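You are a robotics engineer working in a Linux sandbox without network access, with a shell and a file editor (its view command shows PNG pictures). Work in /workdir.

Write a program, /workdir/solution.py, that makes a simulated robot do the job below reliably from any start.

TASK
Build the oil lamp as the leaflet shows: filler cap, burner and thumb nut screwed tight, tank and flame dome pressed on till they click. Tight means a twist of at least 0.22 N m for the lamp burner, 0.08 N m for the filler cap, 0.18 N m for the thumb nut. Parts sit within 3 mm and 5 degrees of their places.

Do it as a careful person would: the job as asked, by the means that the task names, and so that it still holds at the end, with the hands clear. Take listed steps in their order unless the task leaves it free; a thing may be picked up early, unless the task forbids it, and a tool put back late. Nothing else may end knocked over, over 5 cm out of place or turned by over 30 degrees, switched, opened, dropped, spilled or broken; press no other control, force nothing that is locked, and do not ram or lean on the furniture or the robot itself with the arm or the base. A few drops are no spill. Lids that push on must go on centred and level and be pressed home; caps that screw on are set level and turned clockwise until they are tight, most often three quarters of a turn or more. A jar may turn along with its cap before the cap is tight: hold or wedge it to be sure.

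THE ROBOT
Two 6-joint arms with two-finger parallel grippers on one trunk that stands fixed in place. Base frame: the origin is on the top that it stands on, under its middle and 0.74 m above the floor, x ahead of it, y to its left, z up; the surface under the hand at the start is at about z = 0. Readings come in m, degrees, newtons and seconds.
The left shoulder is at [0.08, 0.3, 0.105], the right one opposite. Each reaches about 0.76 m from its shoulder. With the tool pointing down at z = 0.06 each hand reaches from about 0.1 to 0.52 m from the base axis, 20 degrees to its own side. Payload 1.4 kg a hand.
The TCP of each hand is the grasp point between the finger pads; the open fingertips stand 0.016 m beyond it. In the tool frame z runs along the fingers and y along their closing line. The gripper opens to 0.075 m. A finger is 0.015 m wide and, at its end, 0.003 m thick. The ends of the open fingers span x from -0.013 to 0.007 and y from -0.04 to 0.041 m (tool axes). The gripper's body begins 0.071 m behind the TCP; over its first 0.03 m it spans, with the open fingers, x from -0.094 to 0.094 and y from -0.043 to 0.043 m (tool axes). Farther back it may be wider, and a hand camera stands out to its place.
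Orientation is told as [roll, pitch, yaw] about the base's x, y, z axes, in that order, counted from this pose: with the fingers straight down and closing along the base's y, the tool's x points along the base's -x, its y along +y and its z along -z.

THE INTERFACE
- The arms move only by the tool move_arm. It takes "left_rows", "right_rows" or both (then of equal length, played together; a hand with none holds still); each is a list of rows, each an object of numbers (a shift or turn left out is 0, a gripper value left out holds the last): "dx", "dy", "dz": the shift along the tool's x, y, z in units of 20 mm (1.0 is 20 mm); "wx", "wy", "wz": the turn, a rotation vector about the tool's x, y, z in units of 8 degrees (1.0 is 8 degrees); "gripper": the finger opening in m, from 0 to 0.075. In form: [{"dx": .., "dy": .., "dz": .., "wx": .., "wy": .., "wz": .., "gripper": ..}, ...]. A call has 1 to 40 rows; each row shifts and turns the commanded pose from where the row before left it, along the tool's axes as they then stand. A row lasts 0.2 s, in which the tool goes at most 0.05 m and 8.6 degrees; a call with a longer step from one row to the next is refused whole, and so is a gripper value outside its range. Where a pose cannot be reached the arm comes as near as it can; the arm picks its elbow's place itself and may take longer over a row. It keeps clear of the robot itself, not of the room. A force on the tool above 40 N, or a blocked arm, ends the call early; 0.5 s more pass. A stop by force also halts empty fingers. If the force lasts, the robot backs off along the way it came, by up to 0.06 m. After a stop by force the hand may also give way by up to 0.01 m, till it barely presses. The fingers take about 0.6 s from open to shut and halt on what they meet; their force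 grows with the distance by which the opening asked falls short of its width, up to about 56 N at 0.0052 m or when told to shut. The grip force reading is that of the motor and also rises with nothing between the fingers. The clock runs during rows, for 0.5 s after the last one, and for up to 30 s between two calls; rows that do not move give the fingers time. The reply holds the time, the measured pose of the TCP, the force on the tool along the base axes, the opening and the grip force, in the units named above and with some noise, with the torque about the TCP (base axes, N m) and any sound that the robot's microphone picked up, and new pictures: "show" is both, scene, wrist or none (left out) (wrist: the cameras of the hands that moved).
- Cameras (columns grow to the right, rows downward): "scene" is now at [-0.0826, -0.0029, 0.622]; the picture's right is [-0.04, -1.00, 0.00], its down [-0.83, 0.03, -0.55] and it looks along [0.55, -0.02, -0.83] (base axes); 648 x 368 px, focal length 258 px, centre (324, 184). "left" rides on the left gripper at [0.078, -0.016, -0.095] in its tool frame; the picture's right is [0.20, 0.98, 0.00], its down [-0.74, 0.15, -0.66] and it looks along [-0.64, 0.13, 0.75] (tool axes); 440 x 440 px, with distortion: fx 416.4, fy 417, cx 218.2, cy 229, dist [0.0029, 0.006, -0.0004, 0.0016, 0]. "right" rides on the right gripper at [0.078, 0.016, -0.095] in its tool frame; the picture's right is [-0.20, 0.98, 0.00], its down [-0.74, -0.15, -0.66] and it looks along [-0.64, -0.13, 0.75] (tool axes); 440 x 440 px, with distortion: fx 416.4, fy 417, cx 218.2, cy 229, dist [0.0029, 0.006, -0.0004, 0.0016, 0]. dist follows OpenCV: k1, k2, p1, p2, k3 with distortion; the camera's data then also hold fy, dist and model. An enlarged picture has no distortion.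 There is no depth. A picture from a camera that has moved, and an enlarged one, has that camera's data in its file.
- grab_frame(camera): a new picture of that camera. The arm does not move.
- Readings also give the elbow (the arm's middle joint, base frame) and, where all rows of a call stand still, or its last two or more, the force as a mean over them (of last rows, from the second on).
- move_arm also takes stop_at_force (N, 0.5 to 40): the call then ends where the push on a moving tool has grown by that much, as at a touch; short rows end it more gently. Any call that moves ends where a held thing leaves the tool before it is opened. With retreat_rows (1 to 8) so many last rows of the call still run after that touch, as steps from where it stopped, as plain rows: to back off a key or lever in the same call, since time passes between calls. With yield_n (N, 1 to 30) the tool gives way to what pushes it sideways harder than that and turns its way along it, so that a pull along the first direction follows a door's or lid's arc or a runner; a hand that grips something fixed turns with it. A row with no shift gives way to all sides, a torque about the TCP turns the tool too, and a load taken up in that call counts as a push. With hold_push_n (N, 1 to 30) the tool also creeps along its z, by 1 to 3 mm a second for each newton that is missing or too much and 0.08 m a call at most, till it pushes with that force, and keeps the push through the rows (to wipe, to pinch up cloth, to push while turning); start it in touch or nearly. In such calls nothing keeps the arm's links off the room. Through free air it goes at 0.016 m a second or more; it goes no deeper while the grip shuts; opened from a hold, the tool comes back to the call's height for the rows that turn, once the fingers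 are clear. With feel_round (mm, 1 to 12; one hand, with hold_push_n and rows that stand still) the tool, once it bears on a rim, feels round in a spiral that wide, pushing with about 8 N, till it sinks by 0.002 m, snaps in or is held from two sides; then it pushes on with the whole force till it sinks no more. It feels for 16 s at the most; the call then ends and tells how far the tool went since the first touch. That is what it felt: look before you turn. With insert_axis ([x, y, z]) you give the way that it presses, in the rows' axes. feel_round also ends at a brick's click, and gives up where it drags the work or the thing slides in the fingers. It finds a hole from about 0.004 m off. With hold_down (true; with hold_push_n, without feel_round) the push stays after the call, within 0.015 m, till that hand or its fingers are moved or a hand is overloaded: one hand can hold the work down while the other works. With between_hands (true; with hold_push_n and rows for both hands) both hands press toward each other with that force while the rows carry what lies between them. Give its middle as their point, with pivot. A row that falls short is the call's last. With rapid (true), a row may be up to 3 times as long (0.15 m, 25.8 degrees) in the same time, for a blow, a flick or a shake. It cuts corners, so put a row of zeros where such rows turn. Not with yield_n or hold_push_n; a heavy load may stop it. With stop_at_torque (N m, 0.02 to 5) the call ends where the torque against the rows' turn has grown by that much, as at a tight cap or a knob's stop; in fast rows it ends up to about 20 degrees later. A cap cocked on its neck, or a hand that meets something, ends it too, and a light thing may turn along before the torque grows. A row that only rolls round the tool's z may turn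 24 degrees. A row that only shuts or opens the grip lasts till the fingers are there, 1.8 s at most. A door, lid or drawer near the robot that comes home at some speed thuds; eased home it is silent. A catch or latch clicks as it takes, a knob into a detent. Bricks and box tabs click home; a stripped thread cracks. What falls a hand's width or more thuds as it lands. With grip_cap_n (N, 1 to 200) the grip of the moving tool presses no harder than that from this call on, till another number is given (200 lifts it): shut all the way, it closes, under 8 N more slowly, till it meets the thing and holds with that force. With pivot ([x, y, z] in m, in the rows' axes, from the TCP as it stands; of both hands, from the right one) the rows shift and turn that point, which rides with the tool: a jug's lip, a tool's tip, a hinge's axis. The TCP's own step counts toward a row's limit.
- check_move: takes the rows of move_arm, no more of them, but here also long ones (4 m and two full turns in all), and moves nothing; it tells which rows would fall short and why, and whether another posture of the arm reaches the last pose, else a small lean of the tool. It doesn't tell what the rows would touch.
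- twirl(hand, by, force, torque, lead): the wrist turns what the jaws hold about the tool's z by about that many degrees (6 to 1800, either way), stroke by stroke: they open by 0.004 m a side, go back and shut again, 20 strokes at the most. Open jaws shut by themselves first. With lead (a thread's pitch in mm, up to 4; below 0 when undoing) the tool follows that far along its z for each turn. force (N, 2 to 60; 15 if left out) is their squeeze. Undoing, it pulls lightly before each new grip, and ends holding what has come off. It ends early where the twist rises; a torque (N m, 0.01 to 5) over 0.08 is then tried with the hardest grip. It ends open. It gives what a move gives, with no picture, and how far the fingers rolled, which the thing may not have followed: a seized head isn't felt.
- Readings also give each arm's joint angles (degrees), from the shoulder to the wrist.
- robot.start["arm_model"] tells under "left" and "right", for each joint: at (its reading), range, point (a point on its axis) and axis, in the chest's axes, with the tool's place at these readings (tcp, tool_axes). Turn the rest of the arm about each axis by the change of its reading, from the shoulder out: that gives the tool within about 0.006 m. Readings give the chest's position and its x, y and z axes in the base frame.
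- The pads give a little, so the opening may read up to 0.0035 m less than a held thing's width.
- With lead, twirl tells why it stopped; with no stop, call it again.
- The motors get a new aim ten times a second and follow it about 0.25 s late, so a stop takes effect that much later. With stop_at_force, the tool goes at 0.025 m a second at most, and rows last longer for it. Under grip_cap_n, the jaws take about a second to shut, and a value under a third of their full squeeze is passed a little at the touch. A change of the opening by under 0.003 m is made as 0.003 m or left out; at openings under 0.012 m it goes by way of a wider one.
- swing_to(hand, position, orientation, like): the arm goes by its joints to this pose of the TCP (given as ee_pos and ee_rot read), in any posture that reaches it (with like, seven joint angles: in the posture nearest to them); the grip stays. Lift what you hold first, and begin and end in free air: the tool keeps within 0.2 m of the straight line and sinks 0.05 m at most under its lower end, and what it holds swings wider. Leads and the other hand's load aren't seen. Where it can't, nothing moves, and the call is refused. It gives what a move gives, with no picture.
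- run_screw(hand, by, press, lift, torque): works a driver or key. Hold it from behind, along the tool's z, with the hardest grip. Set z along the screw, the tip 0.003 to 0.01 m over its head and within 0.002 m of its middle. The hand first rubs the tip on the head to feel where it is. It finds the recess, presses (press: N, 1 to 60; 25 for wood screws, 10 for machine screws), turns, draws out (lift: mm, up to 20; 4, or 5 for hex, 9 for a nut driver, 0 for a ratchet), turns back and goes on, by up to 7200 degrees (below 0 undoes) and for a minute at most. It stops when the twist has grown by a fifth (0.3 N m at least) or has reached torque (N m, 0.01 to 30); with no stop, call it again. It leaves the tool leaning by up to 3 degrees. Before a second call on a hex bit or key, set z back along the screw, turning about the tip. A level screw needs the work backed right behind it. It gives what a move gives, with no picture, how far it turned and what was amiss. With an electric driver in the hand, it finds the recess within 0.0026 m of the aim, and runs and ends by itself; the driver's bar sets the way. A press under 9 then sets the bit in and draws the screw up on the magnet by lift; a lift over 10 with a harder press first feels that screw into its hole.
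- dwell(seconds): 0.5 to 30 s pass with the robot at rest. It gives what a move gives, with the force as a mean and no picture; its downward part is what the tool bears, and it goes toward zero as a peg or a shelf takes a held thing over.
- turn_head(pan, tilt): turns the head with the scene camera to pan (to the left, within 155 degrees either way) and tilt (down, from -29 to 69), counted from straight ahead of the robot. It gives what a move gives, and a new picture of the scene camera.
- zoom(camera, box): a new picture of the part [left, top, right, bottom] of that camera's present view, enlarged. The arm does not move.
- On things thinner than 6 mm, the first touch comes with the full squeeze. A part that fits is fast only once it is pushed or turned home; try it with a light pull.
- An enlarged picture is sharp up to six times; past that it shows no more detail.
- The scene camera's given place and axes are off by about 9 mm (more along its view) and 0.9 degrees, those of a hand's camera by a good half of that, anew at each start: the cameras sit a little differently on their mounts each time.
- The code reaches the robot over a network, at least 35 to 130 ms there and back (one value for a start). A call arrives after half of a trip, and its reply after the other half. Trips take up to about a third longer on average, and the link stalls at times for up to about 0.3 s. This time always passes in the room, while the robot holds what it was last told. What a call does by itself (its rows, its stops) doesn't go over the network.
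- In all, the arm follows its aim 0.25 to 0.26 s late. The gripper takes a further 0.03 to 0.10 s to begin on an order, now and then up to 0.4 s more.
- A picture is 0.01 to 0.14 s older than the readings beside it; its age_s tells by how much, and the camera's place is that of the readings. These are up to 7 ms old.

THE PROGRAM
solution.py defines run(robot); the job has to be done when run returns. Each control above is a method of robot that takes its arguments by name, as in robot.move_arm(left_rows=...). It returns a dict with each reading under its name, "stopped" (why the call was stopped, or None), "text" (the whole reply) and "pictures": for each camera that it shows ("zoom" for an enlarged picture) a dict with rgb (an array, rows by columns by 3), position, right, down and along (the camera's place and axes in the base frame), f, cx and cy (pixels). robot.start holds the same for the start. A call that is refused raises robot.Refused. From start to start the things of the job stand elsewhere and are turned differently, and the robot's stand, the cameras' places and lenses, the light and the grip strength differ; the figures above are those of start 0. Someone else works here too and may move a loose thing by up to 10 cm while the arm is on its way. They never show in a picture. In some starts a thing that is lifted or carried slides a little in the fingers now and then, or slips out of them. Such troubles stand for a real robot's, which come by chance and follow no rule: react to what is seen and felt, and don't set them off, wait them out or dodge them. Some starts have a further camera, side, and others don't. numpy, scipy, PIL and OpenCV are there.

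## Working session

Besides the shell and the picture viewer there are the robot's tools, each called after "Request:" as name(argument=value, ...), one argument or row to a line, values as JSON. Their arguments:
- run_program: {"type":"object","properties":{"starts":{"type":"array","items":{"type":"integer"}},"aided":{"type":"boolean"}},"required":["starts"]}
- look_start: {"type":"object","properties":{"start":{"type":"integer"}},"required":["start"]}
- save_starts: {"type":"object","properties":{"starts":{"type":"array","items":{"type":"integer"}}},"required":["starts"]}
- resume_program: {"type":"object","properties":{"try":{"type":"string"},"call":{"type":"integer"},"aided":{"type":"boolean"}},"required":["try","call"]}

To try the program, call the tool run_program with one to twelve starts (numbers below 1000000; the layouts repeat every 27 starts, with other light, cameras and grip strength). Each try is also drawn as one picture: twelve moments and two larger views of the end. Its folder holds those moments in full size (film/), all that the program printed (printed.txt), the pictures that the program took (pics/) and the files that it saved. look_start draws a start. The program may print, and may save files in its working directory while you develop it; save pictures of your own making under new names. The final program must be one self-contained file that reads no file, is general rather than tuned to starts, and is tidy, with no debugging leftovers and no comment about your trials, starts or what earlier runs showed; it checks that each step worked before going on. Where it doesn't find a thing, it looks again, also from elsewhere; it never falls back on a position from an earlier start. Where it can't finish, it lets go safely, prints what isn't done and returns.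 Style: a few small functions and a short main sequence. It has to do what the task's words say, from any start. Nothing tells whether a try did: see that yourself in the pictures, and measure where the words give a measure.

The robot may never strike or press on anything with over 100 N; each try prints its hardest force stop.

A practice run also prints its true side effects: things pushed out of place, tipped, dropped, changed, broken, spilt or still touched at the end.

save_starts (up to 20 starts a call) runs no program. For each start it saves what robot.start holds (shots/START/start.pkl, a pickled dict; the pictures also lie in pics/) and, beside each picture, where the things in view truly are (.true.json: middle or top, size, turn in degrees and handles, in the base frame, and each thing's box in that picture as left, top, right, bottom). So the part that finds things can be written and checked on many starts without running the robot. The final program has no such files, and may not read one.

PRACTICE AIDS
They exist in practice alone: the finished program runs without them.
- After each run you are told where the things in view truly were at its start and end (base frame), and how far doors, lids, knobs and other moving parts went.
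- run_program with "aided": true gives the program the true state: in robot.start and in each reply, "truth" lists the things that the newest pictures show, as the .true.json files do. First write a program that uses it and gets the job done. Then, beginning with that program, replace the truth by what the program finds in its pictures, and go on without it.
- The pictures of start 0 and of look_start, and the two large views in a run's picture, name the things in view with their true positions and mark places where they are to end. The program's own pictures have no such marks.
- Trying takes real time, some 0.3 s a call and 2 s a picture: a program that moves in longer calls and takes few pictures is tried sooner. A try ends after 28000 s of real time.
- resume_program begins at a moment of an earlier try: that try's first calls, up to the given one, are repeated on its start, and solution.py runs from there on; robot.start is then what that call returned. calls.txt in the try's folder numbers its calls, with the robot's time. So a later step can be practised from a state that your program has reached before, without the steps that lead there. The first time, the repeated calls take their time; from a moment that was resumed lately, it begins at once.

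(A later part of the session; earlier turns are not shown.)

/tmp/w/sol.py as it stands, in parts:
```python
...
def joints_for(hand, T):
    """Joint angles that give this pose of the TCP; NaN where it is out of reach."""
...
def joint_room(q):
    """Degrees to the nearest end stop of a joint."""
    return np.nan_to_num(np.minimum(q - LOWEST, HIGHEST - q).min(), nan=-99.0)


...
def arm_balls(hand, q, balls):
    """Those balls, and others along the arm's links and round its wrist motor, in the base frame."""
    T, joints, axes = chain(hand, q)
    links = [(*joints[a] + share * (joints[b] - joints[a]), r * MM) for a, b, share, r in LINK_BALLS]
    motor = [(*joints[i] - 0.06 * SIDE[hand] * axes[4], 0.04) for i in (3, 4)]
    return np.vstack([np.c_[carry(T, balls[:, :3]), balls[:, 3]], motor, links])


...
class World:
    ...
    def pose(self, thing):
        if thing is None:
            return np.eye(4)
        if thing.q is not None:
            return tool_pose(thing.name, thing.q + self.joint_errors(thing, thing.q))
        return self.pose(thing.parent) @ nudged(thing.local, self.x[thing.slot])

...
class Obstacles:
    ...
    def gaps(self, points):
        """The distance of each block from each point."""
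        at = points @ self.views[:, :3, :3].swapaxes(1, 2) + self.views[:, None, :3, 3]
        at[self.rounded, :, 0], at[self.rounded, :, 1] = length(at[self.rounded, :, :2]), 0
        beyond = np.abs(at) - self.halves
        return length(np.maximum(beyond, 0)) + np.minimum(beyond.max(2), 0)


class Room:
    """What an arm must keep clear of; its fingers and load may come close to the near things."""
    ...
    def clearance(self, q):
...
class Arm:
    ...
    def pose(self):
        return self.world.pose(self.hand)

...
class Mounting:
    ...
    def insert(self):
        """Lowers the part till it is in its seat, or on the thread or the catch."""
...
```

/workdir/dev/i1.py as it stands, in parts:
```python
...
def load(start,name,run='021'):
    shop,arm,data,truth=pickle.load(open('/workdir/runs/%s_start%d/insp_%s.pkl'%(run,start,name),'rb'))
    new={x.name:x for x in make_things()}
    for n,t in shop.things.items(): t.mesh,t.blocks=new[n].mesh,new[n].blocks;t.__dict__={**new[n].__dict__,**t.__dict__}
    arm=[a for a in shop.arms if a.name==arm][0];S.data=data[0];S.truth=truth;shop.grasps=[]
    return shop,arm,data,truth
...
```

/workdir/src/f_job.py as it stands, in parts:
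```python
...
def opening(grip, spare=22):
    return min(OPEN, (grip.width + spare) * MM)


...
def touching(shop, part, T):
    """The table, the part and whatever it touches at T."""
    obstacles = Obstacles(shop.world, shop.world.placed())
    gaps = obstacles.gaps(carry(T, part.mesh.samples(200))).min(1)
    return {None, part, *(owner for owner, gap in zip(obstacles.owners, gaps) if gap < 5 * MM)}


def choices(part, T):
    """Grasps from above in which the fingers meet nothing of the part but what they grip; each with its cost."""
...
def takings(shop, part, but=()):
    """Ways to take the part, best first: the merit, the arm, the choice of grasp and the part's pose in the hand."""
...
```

```bash
cd /tmp/w; cat > t5.py <<'E'
import sys; sys.path.insert(0,'/workdir/dev')
from f3 import *
shop,tr=pickle.load(open(sorted(glob.glob('/workdir/runs/024_start7/trouble*.pkl'))[-1],'rb'));th=shop.things['nut'];w=shop.world
for a in shop.arms: a.hand.q=PARKED.copy();a.load=None
X=w.pose(th);print(X[:3,3]*1e3,tr['thumb nut']['centre'],w.pose(shop.things['chimney'])[:3,3]*1e3)
import collections
near=touching(shop,th,X);print([t and t.name for t in near]);C=collections.Counter();best=[]
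for arm in shop.arms:
  room=Room(arm,opening(GRIPS['nut'][0]),near,[arm.other])
  for cost,choice,tool,held in choices(th,X):
    q=joints_for(arm.name,tool);r=joint_room(q)
    if r<4: C[arm.name,'joint',int(np.argmin(np.minimum(q-LOWEST,HIGHEST-q))) if r>-99 else 'far']+=1;continue
    B=arm_balls(arm.name,q,room.balls);G=room.obstacles.gaps(B[:,:3])-B[:,3];G=np.where(room.lenient&(G>-MM),1,G);i,j=np.unravel_index(G.argmin(),G.shape);o=room.obstacles.owners[i]
    c=room.clearance(q);C[arm.name,(o and o.name,int(i)) if abs(c-G.min())<1e-9 else 'self']+=1;best.append((round(c*1e3,1),arm.name,ch(choice),o and o.name,int(j),q.round().tolist()))
print(C);print(*sorted(best)[::-1][:6],sep='\n')
print(len(takings(shop,th,[shop.things['chimney']])),len(takings(shop,shop.things['chimney'])))
E
OMP_NUM_THREADS=1 python3 t5.py; grep -h -m3 "robot's body" /workdir/runs/020_start0/trace.txt | cut -c1-300
```

```text
[ 103.8 -227.4   -0. ] [0.114, -0.227, 0.007] [  89.7 -121.2    1.1]
[None, 'trunk', 'nut']
Counter({('left', 'joint', 'far'): 371, ('right', ('trunk', 36)): 251, ('right', 'joint', 5): 198, ('left', 'joint', 5): 108, ('left', ('trunk', 36)): 49, ('right', ('chimney', 26)): 37, ('right', (None, 0)): 26, ('left', ('trunk', 34)): 24, ('right', ('trunk', 37)): 21, ('right', 'self'): 21, ('right', 'joint', 0): 14, ('right', 'joint', 3): 12, ('right', ('trunk', 34)): 12, ('left', 'self'): 11, ('left', ('chimney', 29)): 11, ('left', (None, 0)): 8, ('left', ('trunk', 37)): 6, ('left', ('chimney', 26)): 6, ('right', ('chimney', 29)): 6, ('left', 'joint', 3): 5, ('right', 'joint', 1): 2, ('left', 'joint', 2): 1})
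(np.float64(-10.2), 'left', 'w26 f16 t45 a0', 'trunk', 21, [79.0, 36.0, 89.0, 18.0, 62.0, -32.0])
(np.float64(-10.2), 'left', 'w26 f15 t50 a0', 'trunk', 21, [75.0, 41.0, 83.0, 26.0, 49.0, -48.0])
(np.float64(-10.2), 'left', 'w26 f15 t45 a0', 'trunk', 21, [77.0, 42.0, 77.0, 33.0, 53.0, -49.0])
(np.float64(-10.2), 'left', 'w26 f14 t50 a0', 'trunk', 21, [74.0, 51.0, 63.0, 50.0, 42.0, -69.0])
(np.float64(-10.3), 'right', 'w26 f1 t0 a0', 'trunk', 0, [45.0, -33.0, 152.0, 61.0, 90.0, 30.0])
(np.float64(-10.3), 'left', 'w26 f16 t40 a0', 'trunk', 21, [80.0, 39.0, 82.0, 27.0, 65.0, -33.0])
0 67
#570 t1079  L n4 {'stop_at_force': 15} p [  89.5 -175.5   35.6] F [-0.1  2.1  0.7] M [0.01, -0.01, -0.01] g48.1/0 left hand out of reach, approached as far as the arm can: row 2 (row 2: the arm would meet the robot's body; short by 0.006 m and 0.0 degrees)
#596 t1118  L n4 {'stop_at_force': 15} p [  90.5 -176.4   37.1] F [-0.6  2.4 -0.4] M [0.05, 0.01, -0.02] g48.1/0 left hand out of reach, approached as far as the arm can: row 2 (row 2: the arm would meet the robot's body; short by 0.009 m and 0.0 degrees)
#623 t1158  L n4 {'stop_at_force': 15} p [  90.9 -175.4   33.8] F [ 0.6  2.6 -0.1] M [0.02, -0.04, -0.03] g48.1/0 left hand out of reach, approached as far as the arm can: row 2 (row 2: the arm would meet the robot's body; short by 0.005 m and 0.0 degrees)
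```

```bash
cd /workdir; ls; wc -l src/*.py dev/*; cat src/a_geometry.py
```

```text
bak
dev
pics
runs
shots
solution.py
src
start0
    280 src/a_geometry.py
    160 src/b_things.py
    416 src/c_vision.py
    253 src/d_arm.py
    292 src/e_shop.py
    320 src/f_job.py
    378 src/g_mount.py
      0 dev/__pycache__
      3 dev/build.py
   6279 dev/cal.pkl
     23 dev/cal1.py
     52 dev/cal2.py
   7062 dev/cal3.pkl
     35 dev/cal3.py
     13 dev/cal4.py
   7940 dev/cal5.pkl
     27 dev/cal5.py
   5519 dev/cal_a.pkl
     12 dev/d1.py
     30 dev/d2.py
     18 dev/d3.py
     36 dev/d4.py
     59 dev/dims.py
      4 dev/driver.py
     25 dev/drv.py
     24 dev/e1.py
     13 dev/e2.py
     25 dev/f3.py
     31 dev/fake.py
     19 dev/fake2.py
    154 dev/har.py
     20 dev/i1.py
     13 dev/i2.py
     14 dev/i3.py
     13 dev/i4.py
     20 dev/k0.py
     78 dev/kin.py
     14 dev/kp1.py
     10 dev/kp2.py
     17 dev/kp3.py
      4 dev/l1.py
    118 dev/lib0.py
     12 dev/lint.py
     25 dev/r1.py
   1208 dev/ref.png
     24 dev/s1.py
     25 dev/s2.py
      8 dev/s3.py
     16 dev/s4.py
     20 dev/s4b.py
     20 dev/s5.py
     16 dev/self1.py
     10 dev/sub.py
      3 dev/sum.sh
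     14 dev/t1.py
     16 dev/tile.py
      3 dev/tr.sh
  31243 total
"""Builds the oil lamp as the leaflet shows.

Every thing on the table has a mesh whose edges are fitted to the pictures.  One Kalman filter
holds the places of the things together with the errors of the arms and the cameras, so each
picture improves both.  Lengths are in m (shapes in mm) and angles in degrees.
"""
import collections
import itertools
import re

import cv2
import numpy as np
from scipy.spatial import ConvexHull
from scipy.spatial.distance import cdist
from scipy.spatial.transform import Rotation

cv2.setNumThreads(1)
MM = 1e-3
UP = np.array([0.0, 0.0, 1.0])


class Trouble(Exception):
    """A step did not work out."""


# ---------------------------------------------------------------- poses

def turn(axis, degrees):
    """Pose that turns about the x, y or z axis (0, 1, 2)."""
    c, s = np.cos(np.radians(degrees)), np.sin(np.radians(degrees))
    i, j = (axis + 1) % 3, (axis + 2) % 3
    T = np.eye(4)
    T[i, i], T[i, j], T[j, i], T[j, j] = c, -s, s, c
    return T


def shift(x=0.0, y=0.0, z=0.0):
    T = np.eye(4)
    T[:3, 3] = x, y, z
    return T


def inverse(T):
    out = np.eye(4)
    out[:3, :3] = T[:3, :3].T
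    out[:3, 3] = -T[:3, :3].T @ T[:3, 3]
    return out


def carry(T, points):
    return np.asarray(points, float) @ T[:3, :3].T + T[:3, 3]


def nudged(T, step):
    """T turned about its own origin by step[:3] (radians) and shifted by step[3:]."""
    out = T.copy()
    out[:3, :3] = cv2.Rodrigues(np.array(step[:3], float))[0] @ T[:3, :3]
    out[:3, 3] += step[3:]
    return out


def between(A, B):
    """The step that nudges A into B."""
    return np.r_[Rotation.from_matrix(B[:3, :3] @ A[:3, :3].T).as_rotvec(), B[:3, 3] - A[:3, 3]]


def straight(A, B, step=0.01, angle=4.0):
    """Poses on the straight way from A (left out) to B."""
    d = between(A, B)
    n = int(np.ceil(max(length(d[3:]) / step, np.degrees(length(d[:3])) / angle, 1e-6)))
    return [nudged(A, d * (i + 1) / n) for i in range(n)]


def length(v):
    return np.sqrt(np.sum(np.square(v), axis=-1))


def unit(v):
    return v / np.maximum(length(v), 1e-12)[..., None]


def heading(v):
    return np.degrees(np.arctan2(v[1], v[0]))


def lean(T):
    """Angle between a pose's z axis and the vertical."""
    return np.degrees(np.arccos(np.clip(T[2, 2], -1, 1)))


def wrapped(degrees):
    return (degrees + 180) % 360 - 180


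def spun_like(T, other):
    """T turned about its own z axis till it is most like the other pose."""
    M = T[:3, :3].T @ other[:3, :3]
    return T @ turn(2, heading([M[0, 0] + M[1, 1], M[1, 0] - M[0, 1]]))


# ---------------------------------------------------------------- the arms' geometry

SIDE = {"left": -1, "right": 1}
DOWN = np.diag([-1.0, 1.0, -1.0, 1.0])
LOWEST = np.array([-148.0, -88, 18, -88, 2, -118])
HIGHEST = np.array([173.0, 118, 175, 88, 178, 118])
UPPER_ARM, FOREARM, WRIST, HAND = 0.264, (0.245, 0.06), 0.074, (0.044, 0.0, 0.1663)
LINK_MASSES = np.array([1.24, 0.85, 0.46, 0.35, 0.51])


def base_of(hand):
    return np.array([0.06, -0.3 * SIDE[hand], 0.105])


def chain(hand, q):
    """Pose of the TCP, and a point and the direction of each joint's axis."""
    s = SIDE[hand]
    foot = shift(*base_of(hand)) @ turn(2, s * q[0])
    shoulder = foot @ shift(0.02) @ turn(1, q[1])
    elbow = shoulder @ shift(z=UPPER_ARM) @ turn(1, q[2] - 90)
    pitch = elbow @ shift(FOREARM[0], 0, FOREARM[1]) @ turn(1, q[3] - 90)
    roll = pitch @ shift(z=-WRIST) @ turn(0, -s * (q[4] - 90)) @ turn(2, -s * q[5]) @ DOWN
    points = np.array([T[:3, 3] for T in (foot, shoulder, elbow, pitch, roll, roll)])
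    across = foot[:3, 1]
    axes = np.array([s * UP, across, across, across, -s * pitch[:3, 0], s * roll[:3, 2]])
    return roll @ shift(*HAND), points, axes


def tool_pose(hand, q):
    return chain(hand, q)[0]


def joints_for(hand, T):
    """Joint angles that give this pose of the TCP; NaN where it is out of reach."""
    s = SIDE[hand]
    wrist = T[:3, 3] - T[:3, :3] @ HAND - base_of(hand)
    azimuth = heading(wrist)
    M = turn(2, -azimuth) @ T @ DOWN
    pitch = np.arctan2(M[0, 2], M[2, 2])
    out = np.hypot(*wrist[:2]) - 0.02 + WRIST * np.sin(pitch)
    up = wrist[2] + WRIST * np.cos(pitch)
    fore = np.hypot(*FOREARM)
    cosine = (out ** 2 + up ** 2 - UPPER_ARM ** 2 - fore ** 2) / (2 * UPPER_ARM * fore)
    if abs(cosine) > 1:
        return np.full(6, np.nan)
    bend = np.arccos(cosine)
    shoulder = np.arctan2(out, up) - np.arctan2(fore * np.sin(bend), UPPER_ARM + fore * cosine)
    elbow = bend + np.arctan2(FOREARM[1], FOREARM[0])
    return np.degrees([s * np.radians(azimuth), shoulder, elbow, pitch + np.pi - shoulder - elbow,
                       np.pi / 2 + s * np.arcsin(np.clip(M[1, 2], -1, 1)), -s * np.arctan2(M[1, 0], M[1, 1])])


def joint_room(q):
    """Degrees to the nearest end stop of a joint."""
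    return np.nan_to_num(np.minimum(q - LOWEST, HIGHEST - q).min(), nan=-99.0)


def weight_torques(hand, q):
    """What the arm's own weight lays on each joint, in N m."""
    T, points, axes = chain(hand, q)
    middles = np.vstack([(points[1:4] + points[2:5]) / 2, points[4], points[4] + 0.084 * T[:3, 2]])
    borne = LINK_MASSES * (np.arange(1, 6) >= np.arange(6)[:, None])
    levers = borne @ middles - borne.sum(1)[:, None] * points
    return np.sum(axes * np.cross(levers, -9.81 * UP), axis=1)


def pose_of(position, rpy):
    return shift(*position) @ turn(2, rpy[2]) @ turn(1, rpy[1]) @ turn(0, rpy[0]) @ DOWN


def camera_pose(picture):
    u, _, v = np.linalg.svd(np.array([picture["right"], picture["down"], picture["along"]]).T)
    T = shift(*picture["position"])
    T[:3, :3] = u @ v
    return T


# ---------------------------------------------------------------- meshes

def skin(grid):
    """Solid from a grid of points that closes on itself both ways."""
    here = np.arange(grid.size // 3).reshape(grid.shape[:2])
    beside, above = np.roll(here, -1, 0), np.roll(here, -1, 1)
    across = np.roll(beside, -1, 1)
    return grid.reshape(-1, 3), np.stack([here, beside, across, here, across, above], axis=-1).reshape(-1, 3)


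def lathe(profile, at=(0, 0, 0), sides=36):
    """Solid of revolution from a closed, counter-clockwise loop of (radius, height)."""
    r, z = np.array(profile, float).T
    a = (np.arange(sides)[:, None] + 0.5) * 2 * np.pi / sides
    r = np.maximum(r, 0.01) * (np.sqrt(2) if sides == 4 else 1)
    return skin(np.stack([r * np.cos(a), r * np.sin(a), z + 0 * a], axis=-1) + at)


def loft(sections):
    """Solid through rectangles (z, x from, x to, y from, y to), listed by rising z."""
    rings = np.array([[(x1, y1, z), (x0, y1, z), (x0, y0, z), (x1, y0, z)] for z, x0, x1, y0, y1 in sections], float)
    first, last = (0.999 * ring.mean(0) + 0.001 * ring for ring in rings[[0, -1]])
    return skin(np.array([first, *rings, last]).swapaxes(0, 1))


def hull(points):
    points = np.array(points, float)
    solid = ConvexHull(points)
    a, b, c = points[solid.simplices.T]
    outward = np.sum(np.cross(b - a, c - a) * solid.equations[:, :3], axis=1) > 0
    return points, np.where(outward[:, None], solid.simplices, solid.simplices[:, ::-1])


def corners(xs, ys, zs):
    return np.array(list(itertools.product(xs, ys, zs)), float)


def box(xs, ys, zs, rounding=0.0):
    if not rounding:
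        return hull(corners(xs, ys, zs))
    octant = unit(np.array([v for v in itertools.product(range(4), repeat=3) if sum(v) == 3], float))
    signs = corners((-1, 1), (-1, 1), (-1, 1))
    return hull((corners(xs, ys, zs)[:, None] + rounding * signs[:, None] * (octant - 1)).reshape(-1, 3))


def placed(T, solid):
    return carry(T, solid[0]), solid[1]


class Mesh:
    """Triangles of several solids (given in mm), with the two faces that meet at each edge."""

    def __init__(self, *solids):
        starts = np.cumsum([0] + [len(points) for points, _ in solids])
        self.points = np.vstack([points for points, _ in solids]) * MM
        self.faces = np.vstack([faces + start for (_, faces), start in zip(solids, starts)])
        a, b, c = self.points[self.faces.T]
        normals = np.cross(b - a, c - a)
        self.normals, self.areas, self.middles = unit(normals), length(normals) / 2, (a + b + c) / 3
        ends = np.sort(np.stack([self.faces, np.roll(self.faces, -1, 1)], axis=-1).reshape(-1, 2))
        order = np.lexsort(ends.T)
        self.edges, self.sides = ends[order[::2]], order.reshape(-1, 2) // 3
        self.sharp = np.sum(np.prod(self.normals[self.sides], axis=1), axis=1) < np.cos(np.radians(40))
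        self.real = length(self.points[self.edges, :2]).max(1) > 0.05 * MM
        self.centre = (self.points.min(0) + self.points.max(0)) / 2
        self.radius = length(self.points - self.centre).max()

    def facing(self, eye):
        return np.sum(self.normals * (eye - self.middles), axis=1) > 0

    def outline(self, eye, count):
        """Points spread over the edges that may show from eye: edge numbers and fractions."""
        front = self.facing(eye)[self.sides]
        chosen = np.flatnonzero(self.real & ((front[:, 0] != front[:, 1]) | (self.sharp & front.any(1))))
        a, b = self.points[self.edges[chosen].T]
        seen = length(unit(a - eye) - unit(b - eye))
        ends = np.cumsum(seen)
        along = (np.arange(count) + 0.5) * ends[-1] / count
        i = np.searchsorted(ends, along)
        return chosen[i], 1 - (ends[i] - along) / seen[i]

    def samples(self, count, eye=None):
        """Points spread over the faces, or over those that are turned to eye."""
        slant = 1 if eye is None else np.maximum(np.sum(self.normals * unit(eye - self.middles), axis=1), 0)
        seen = np.cumsum(self.areas * slant)
        faces = self.faces[np.searchsorted(seen, (np.arange(count) + 0.5) * seen[-1] / count)]
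        shares = np.random.default_rng(0).dirichlet((1.5, 1.5, 1.5), count)
        return np.sum(self.points[faces] * shares[..., None], axis=1)

    def hides(self, T, points):
        """Which points lie behind the mesh, with T and the points in a camera's frame."""
        centre = carry(T, self.centre)
        beside = length(np.cross(unit(points), centre)) > self.radius
        hidden = np.zeros(len(points), bool)
        if beside.all():
            return hidden
        a, b, c = carry(T, self.points)[self.faces[self.facing(inverse(T)[:3, 3])].T]
        planes = [np.cross(b, a), np.cross(c, b), np.cross(a, c)]
        rays = points[~beside]
        ray, face = np.nonzero((rays @ planes[0].T >= 0) & (rays @ planes[1].T >= 0) & (rays @ planes[2].T >= 0))
        share = np.sum(a * planes[1], axis=1)[face] / np.sum(rays[ray] * sum(planes)[face], axis=1)
        hidden[np.flatnonzero(~beside)[ray[(1 - share) * length(rays[ray]) > 0.3 * MM]]] = True
        return hiddenwc: dev/__pycache__: Is a directory
```

```bash
cd /workdir; cat src/b_things.py
```

```text
from a_geometry import *


# ---------------------------------------------------------------- the things

TABLE_TINT = np.array([0.12, -0.13, 4.95])
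COLOURS = {  # ranges of log red/green, log green/blue and log brightness, relative to the table's
    "black": ((-0.15, -0.06), (0.1, 0.22), (-1.5, -0.55)),
    "green": ((-1.0, -0.5), (0.25, 0.6), (-1.0, 0.0)),
    "red": ((0.6, 1.3), (0.05, 0.32), (-1.0, -0.1)),
    "brass": ((0.08, 0.35), (0.7, 1.7), (-1.3, 0.1)),
    "copper": ((0.33, 0.65), (0.28, 0.65), (-1.2, -0.1)),
    "cork": ((0.09, 0.18), (0.45, 0.6), (-0.6, 0.1)),
    "wood": ((-0.04, 0.04), (0.34, 0.46), (-0.6, 0.15)),
    "white": ((-0.12, -0.04), (0.16, 0.28), (-0.1, 0.6)),
    "glass": ((-0.13, -0.055), (0.025, 0.1), (-0.45, -0.05)),
    "table": ((-0.02, 0.02), (-0.03, 0.04), (-0.7, 0.3)),
}


class Thing:
    """A part, a fixture, a hand or a camera, posed in its parent's frame."""

    def __init__(self, name, mesh=None, colour=None, blocks=()):
        self.name, self.mesh, self.colour, self.blocks = name, mesh, colour, list(blocks)
        self.parent = self.local = self.slot = self.q = self.table = self.lens = None
        self.mounted = False

    def known(self):
        return self.q is not None or (self.local is not None and (self.parent is None or self.parent.known()))


def block(xs, ys, zs, T=np.eye(4), rounded=False):
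    """A box (mm) that the arms keep clear of."""
    low, high = np.array([xs, ys, zs], float).T * MM
    return T @ shift(*(low + high) / 2), (high - low) / 2, rounded


def drum(radius, zs, x=0, y=0, T=np.eye(4)):
    """An upright cylinder (mm) that the arms keep clear of."""
    return block((x - radius, x + radius), (y - radius, y + radius), zs, T, True)


def make_stand():
    def clip(T, half, out):
        return placed(T, loft([(z, -half, half, out + lead, out + 3) for z, lead in ((5, 0), (18, 0), (23.5, 2.9))]))

    bay = shift(0, -32)
    clips = [clip(bay @ turn(2, a) @ shift(x), 12, 29.8) for a in (0, 180) for x in (-42, 42)]
    clips += [clip(bay @ turn(2, a), 16.8, 66.1) for a in (90, 270)]
    post = lathe([(0, 5), (7, 5), (7, 151), (4, 151), (4, 197.4), (2.9, 199.2), (0, 199.2)], (-16, 61, 0), 4)
    stud = lathe([(0, 190), (2.95, 190), (2.95, 210), (2, 211), (0, 211)], (-16, 61, 0), 16)
    return Thing("stand", Mesh(box((-81, 81), (-79, 79), (0, 10), 1.5), post, stud, *clips), "black",
                 [block((-81, 81), (-79, 79), (0, 10)), block((-69, 69), (-62, -2), (10, 23.5)),
                  block((-23, -9), (54, 68), (10, 151)), block((-20, -12), (57, 65), (151, 211))])


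def make_tank():
    neck = lathe([(7.7, 40), (16.9, 40), (16.9, 64.2), (15.1, 66), (7.7, 66)], (-16, 0, 0))
    filler = lathe([(5.4, 40), (7.7, 40), (7.7, 59), (6.6, 60), (5.4, 60)], (46, 0, 0), 24)
    return Thing("tank", Mesh(box((-65, 65), (-29, 29), (0, 49.9), 3.5), neck, filler), "green",
                 [block((-65, 65), (-29, 29), (0, 50)), drum(17, (50, 66), -16), drum(8, (50, 60), 46)])


DISH = turn(0, 90) @ shift(0, -0.0069)
SLEEVE = [lathe([(4.25, 0), (7.75, 0), (7.75, 48.1), (4.25, 48.1)], sides=4), box((-6, 6), (-29.6, -7), (0.1, 3.4))]


def make_reflector():
    facing = turn(0, 90)
    dish = lathe([(0, 29.3), (25, 31.1), (50, 36.5), (50, 37.6), (25, 32.2), (0, 30.4)], (0, -6.9, 0), 24)
    return Thing("reflector", Mesh(*SLEEVE, placed(facing, dish)), "mirror",
                 [block((-8, 8), (-8, 8), (0, 48)), drum(50, (35, 38), T=DISH), drum(35, (29, 35), T=DISH)])


def make_rack():
    socket = lathe([(5.5, 5), (13, 5), (13, 38.5), (5.5, 38.5)], sides=20)
    peg = lathe([(0, 5), (7, 5), (7, 69), (3.9, 69), (3.9, 98), (0, 98)], (-80, 25, 0), 4)
    rails = [((x - 2, x + 2), (-17, 17), (5, 18)) for x in (50, 90)]
    board = ((-124, 114), (-43, 43), (0, 8))
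    return Thing("rack", Mesh(box(*board, 1.5), socket, peg, *(box(*rail) for rail in rails)), "wood",
                 [block(*board), drum(13, (8, 38.5)), block((-87, -73), (18, 32), (8, 98)), *(block(*r) for r in rails)])


def make_leaflet():
    sheet = hull([(x, y + dy, z) for x in (-210, 210) for y, z in ((-95, 1.5), (55.5, 262)) for dy in (0, 1)])
    leaning = shift(0, -0.096) @ turn(0, -30)
    return Thing("leaflet", Mesh(sheet), "white",
                 [block((-210, 210), (0, 80), (0, 305), leaning), block((-210, 210), (-10, 100), (0, 150))])


def make_trunk():
    drums = [(55, (0, 15), 0, 0), (42, (0, 700), -12, 0), (60, (0, 150), 60, 300), (60, (0, 150), 60, -300)]
    plates = [((22, 98), (y - 100, y + 100), (0, 6)) for y in (-300, 300)]
    solids = [lathe([(0, 0), (r, 0), (r, min(top, 300)), (0, min(top, 300))], (x, y, 0), 12) for r, (_, top), x, y in drums]
    return Thing("trunk", Mesh(*solids, *(box(*plate) for plate in plates)), "black",
                 [drum(r + 5, *rest) for r, *rest in drums]
                 + [block((14, 106), (y - 108, y + 108), (0, 18)) for y in (-300, 300)])


def make_round(name, colour, profile, *drums, sides=36):
    return Thing(name, Mesh(lathe(profile, sides=sides)), colour, [drum(r, (z0, z1)) for r, z0, z1 in drums])


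def make_things():
    return [
        make_leaflet(), make_stand(), make_tank(), make_rack(),
        make_round("cap", "red", [(0, 0), (12.4, 0), (12.4, 10.9), (12.2, 10.9), (12.2, 13.1), (12, 13.8),
                                  (11.5, 14.3), (10.8, 14.5), (0, 14.5)], (12.5, 0, 15)),
        make_round("washer", "cork", [(17.75, 0), (25, 0), (25, 3.5), (17.75, 3.5)], (25, 0, 3.5)),
        make_round("burner", "brass", [(0, 0), (22, 0), (22, 18), (16, 18), (16, 24), (13, 24), (13, 33), (12, 34),
                                       (8, 34), (8, 44), (6.75, 44), (5.5, 38), (5.5, 20), (0, 20)],
                   (22, 0, 18), (16, 18, 24), (13, 24, 34), (8, 34, 44)),
        make_round("wick", "white", [(0, 0), (3, 0), (4.55, 3), (4.55, 101), (3, 104), (0, 104)], (4.5, 0, 104), sides=16),
        make_round("collar", "brass", [(16.6, 0), (29, 0), (29, 19.1), (28.1, 19.6), (26.2, 16), (26.2, 4), (16.6, 4)],
                   (29, 0, 20)),
        make_round("dome", "copper", [(7, 0), (18, 0), (18, 25), (15.2, 34), (9.05, 39.2), (7, 38.15)], (18, 0, 39)),
        make_round("nut", "brass", [(3.3, 0), (7.5, 0), (7.5, 4.2), (12.8, 4.2), (12.8, 14), (3.3, 14)], (13, 0, 14)),
        make_round("chimney", "glass", [(0, 0), (25.4, 0), (25.4, 25.5), (33.2, 43.5), (36, 60.5), (32.6, 78.3),
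                                        (22.5, 104.8), (19.9, 119.5), (19.9, 160), (0, 160)],
                   (26, 0, 28), (36, 28, 85), (30, 85, 100), (23, 100, 115), (20, 115, 160)),
        make_reflector(),
    ]


FINGER = [(-62, -70, 5.9, 1.8, 24.9), (-54.3, -66.6, 6.4, 3.3, 24.9), (-42, -55.7, 6.4, 2.55, 19.8),
          (-12.2, -29.2, 6.4, 0.75, 7.4), (6.1, -13.1, 6.2, 0, 4.2), (16, -4.9, 5.5, 0.2, 2.9)]


def finger_mesh(gap):
    """Both fingers; only their outer part has edges true enough to be fitted."""
    half = gap / MM / 2
    mesh = Mesh(loft([(z, x0, x1, half + y0, half + y1) for z, x0, x1, y0, y1 in FINGER]),
                loft([(z, x0, x1, -half - y1, -half - y0) for z, x0, x1, y0, y1 in FINGER]))
    mesh.real = mesh.points[mesh.edges, 2].min(1) > -0.045
    return mesh


FINGER_BALLS = np.array([(x, y, z, r) for z, y, r, xs in (
    (13, 1.5, 3, (3, -3)), (5, 2, 3.5, (3, -4, -10)), (-3, 2.5, 4, (2, -8, -17)), (-12, 4, 5, (1, -11, -24)),
    (-25, 7, 8, (-1, -17, -33)), (-41, 11, 10, (-4, -25, -46)), (-59, 14, 12, (-6, -32, -58, -84))) for x in xs]) * MM
BODY_BALLS = np.array([(x, y, -92, 23) for x in (-72, -44, -16) for y in (-24, 24)]
                      + [(-44, 0, z, 38) for z in (-125, -160)]) * MM
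STALK_BALLS = np.array([(82, 16, -102, 23), (55, 11, -112, 12), (30, 7, -120, 12), (5, 3, -128, 12)]) * MM
LINK_BALLS = [(1, 2, 0.5, 45), (1, 2, 0.75, 45), (2, 3, 0, 60), (2, 3, 0.25, 55), (2, 3, 0.5, 50), (2, 3, 0.75, 50),
              (3, 4, 0, 55), (3, 4, 1, 45)]


def hand_balls(hand, gap):
    """Balls (x, y, z, radius) that cover the gripper and its camera, in the tool's frame."""
    finger = FINGER_BALLS + (0, gap / 2, 0, 0)
    return np.vstack([finger, finger * (1, -1, 1, 1), BODY_BALLS, STALK_BALLS * (1, SIDE[hand], 1, 1)])


def arm_balls(hand, q, balls):
    """Those balls, and others along the arm's links and round its wrist motor, in the base frame."""
    T, joints, axes = chain(hand, q)
    links = [(*joints[a] + share * (joints[b] - joints[a]), r * MM) for a, b, share, r in LINK_BALLS]
    motor = [(*joints[i] - 0.06 * SIDE[hand] * axes[4], 0.04) for i in (3, 4)]
    return np.vstack([np.c_[carry(T, balls[:, :3]), balls[:, 3]], motor, links])
```

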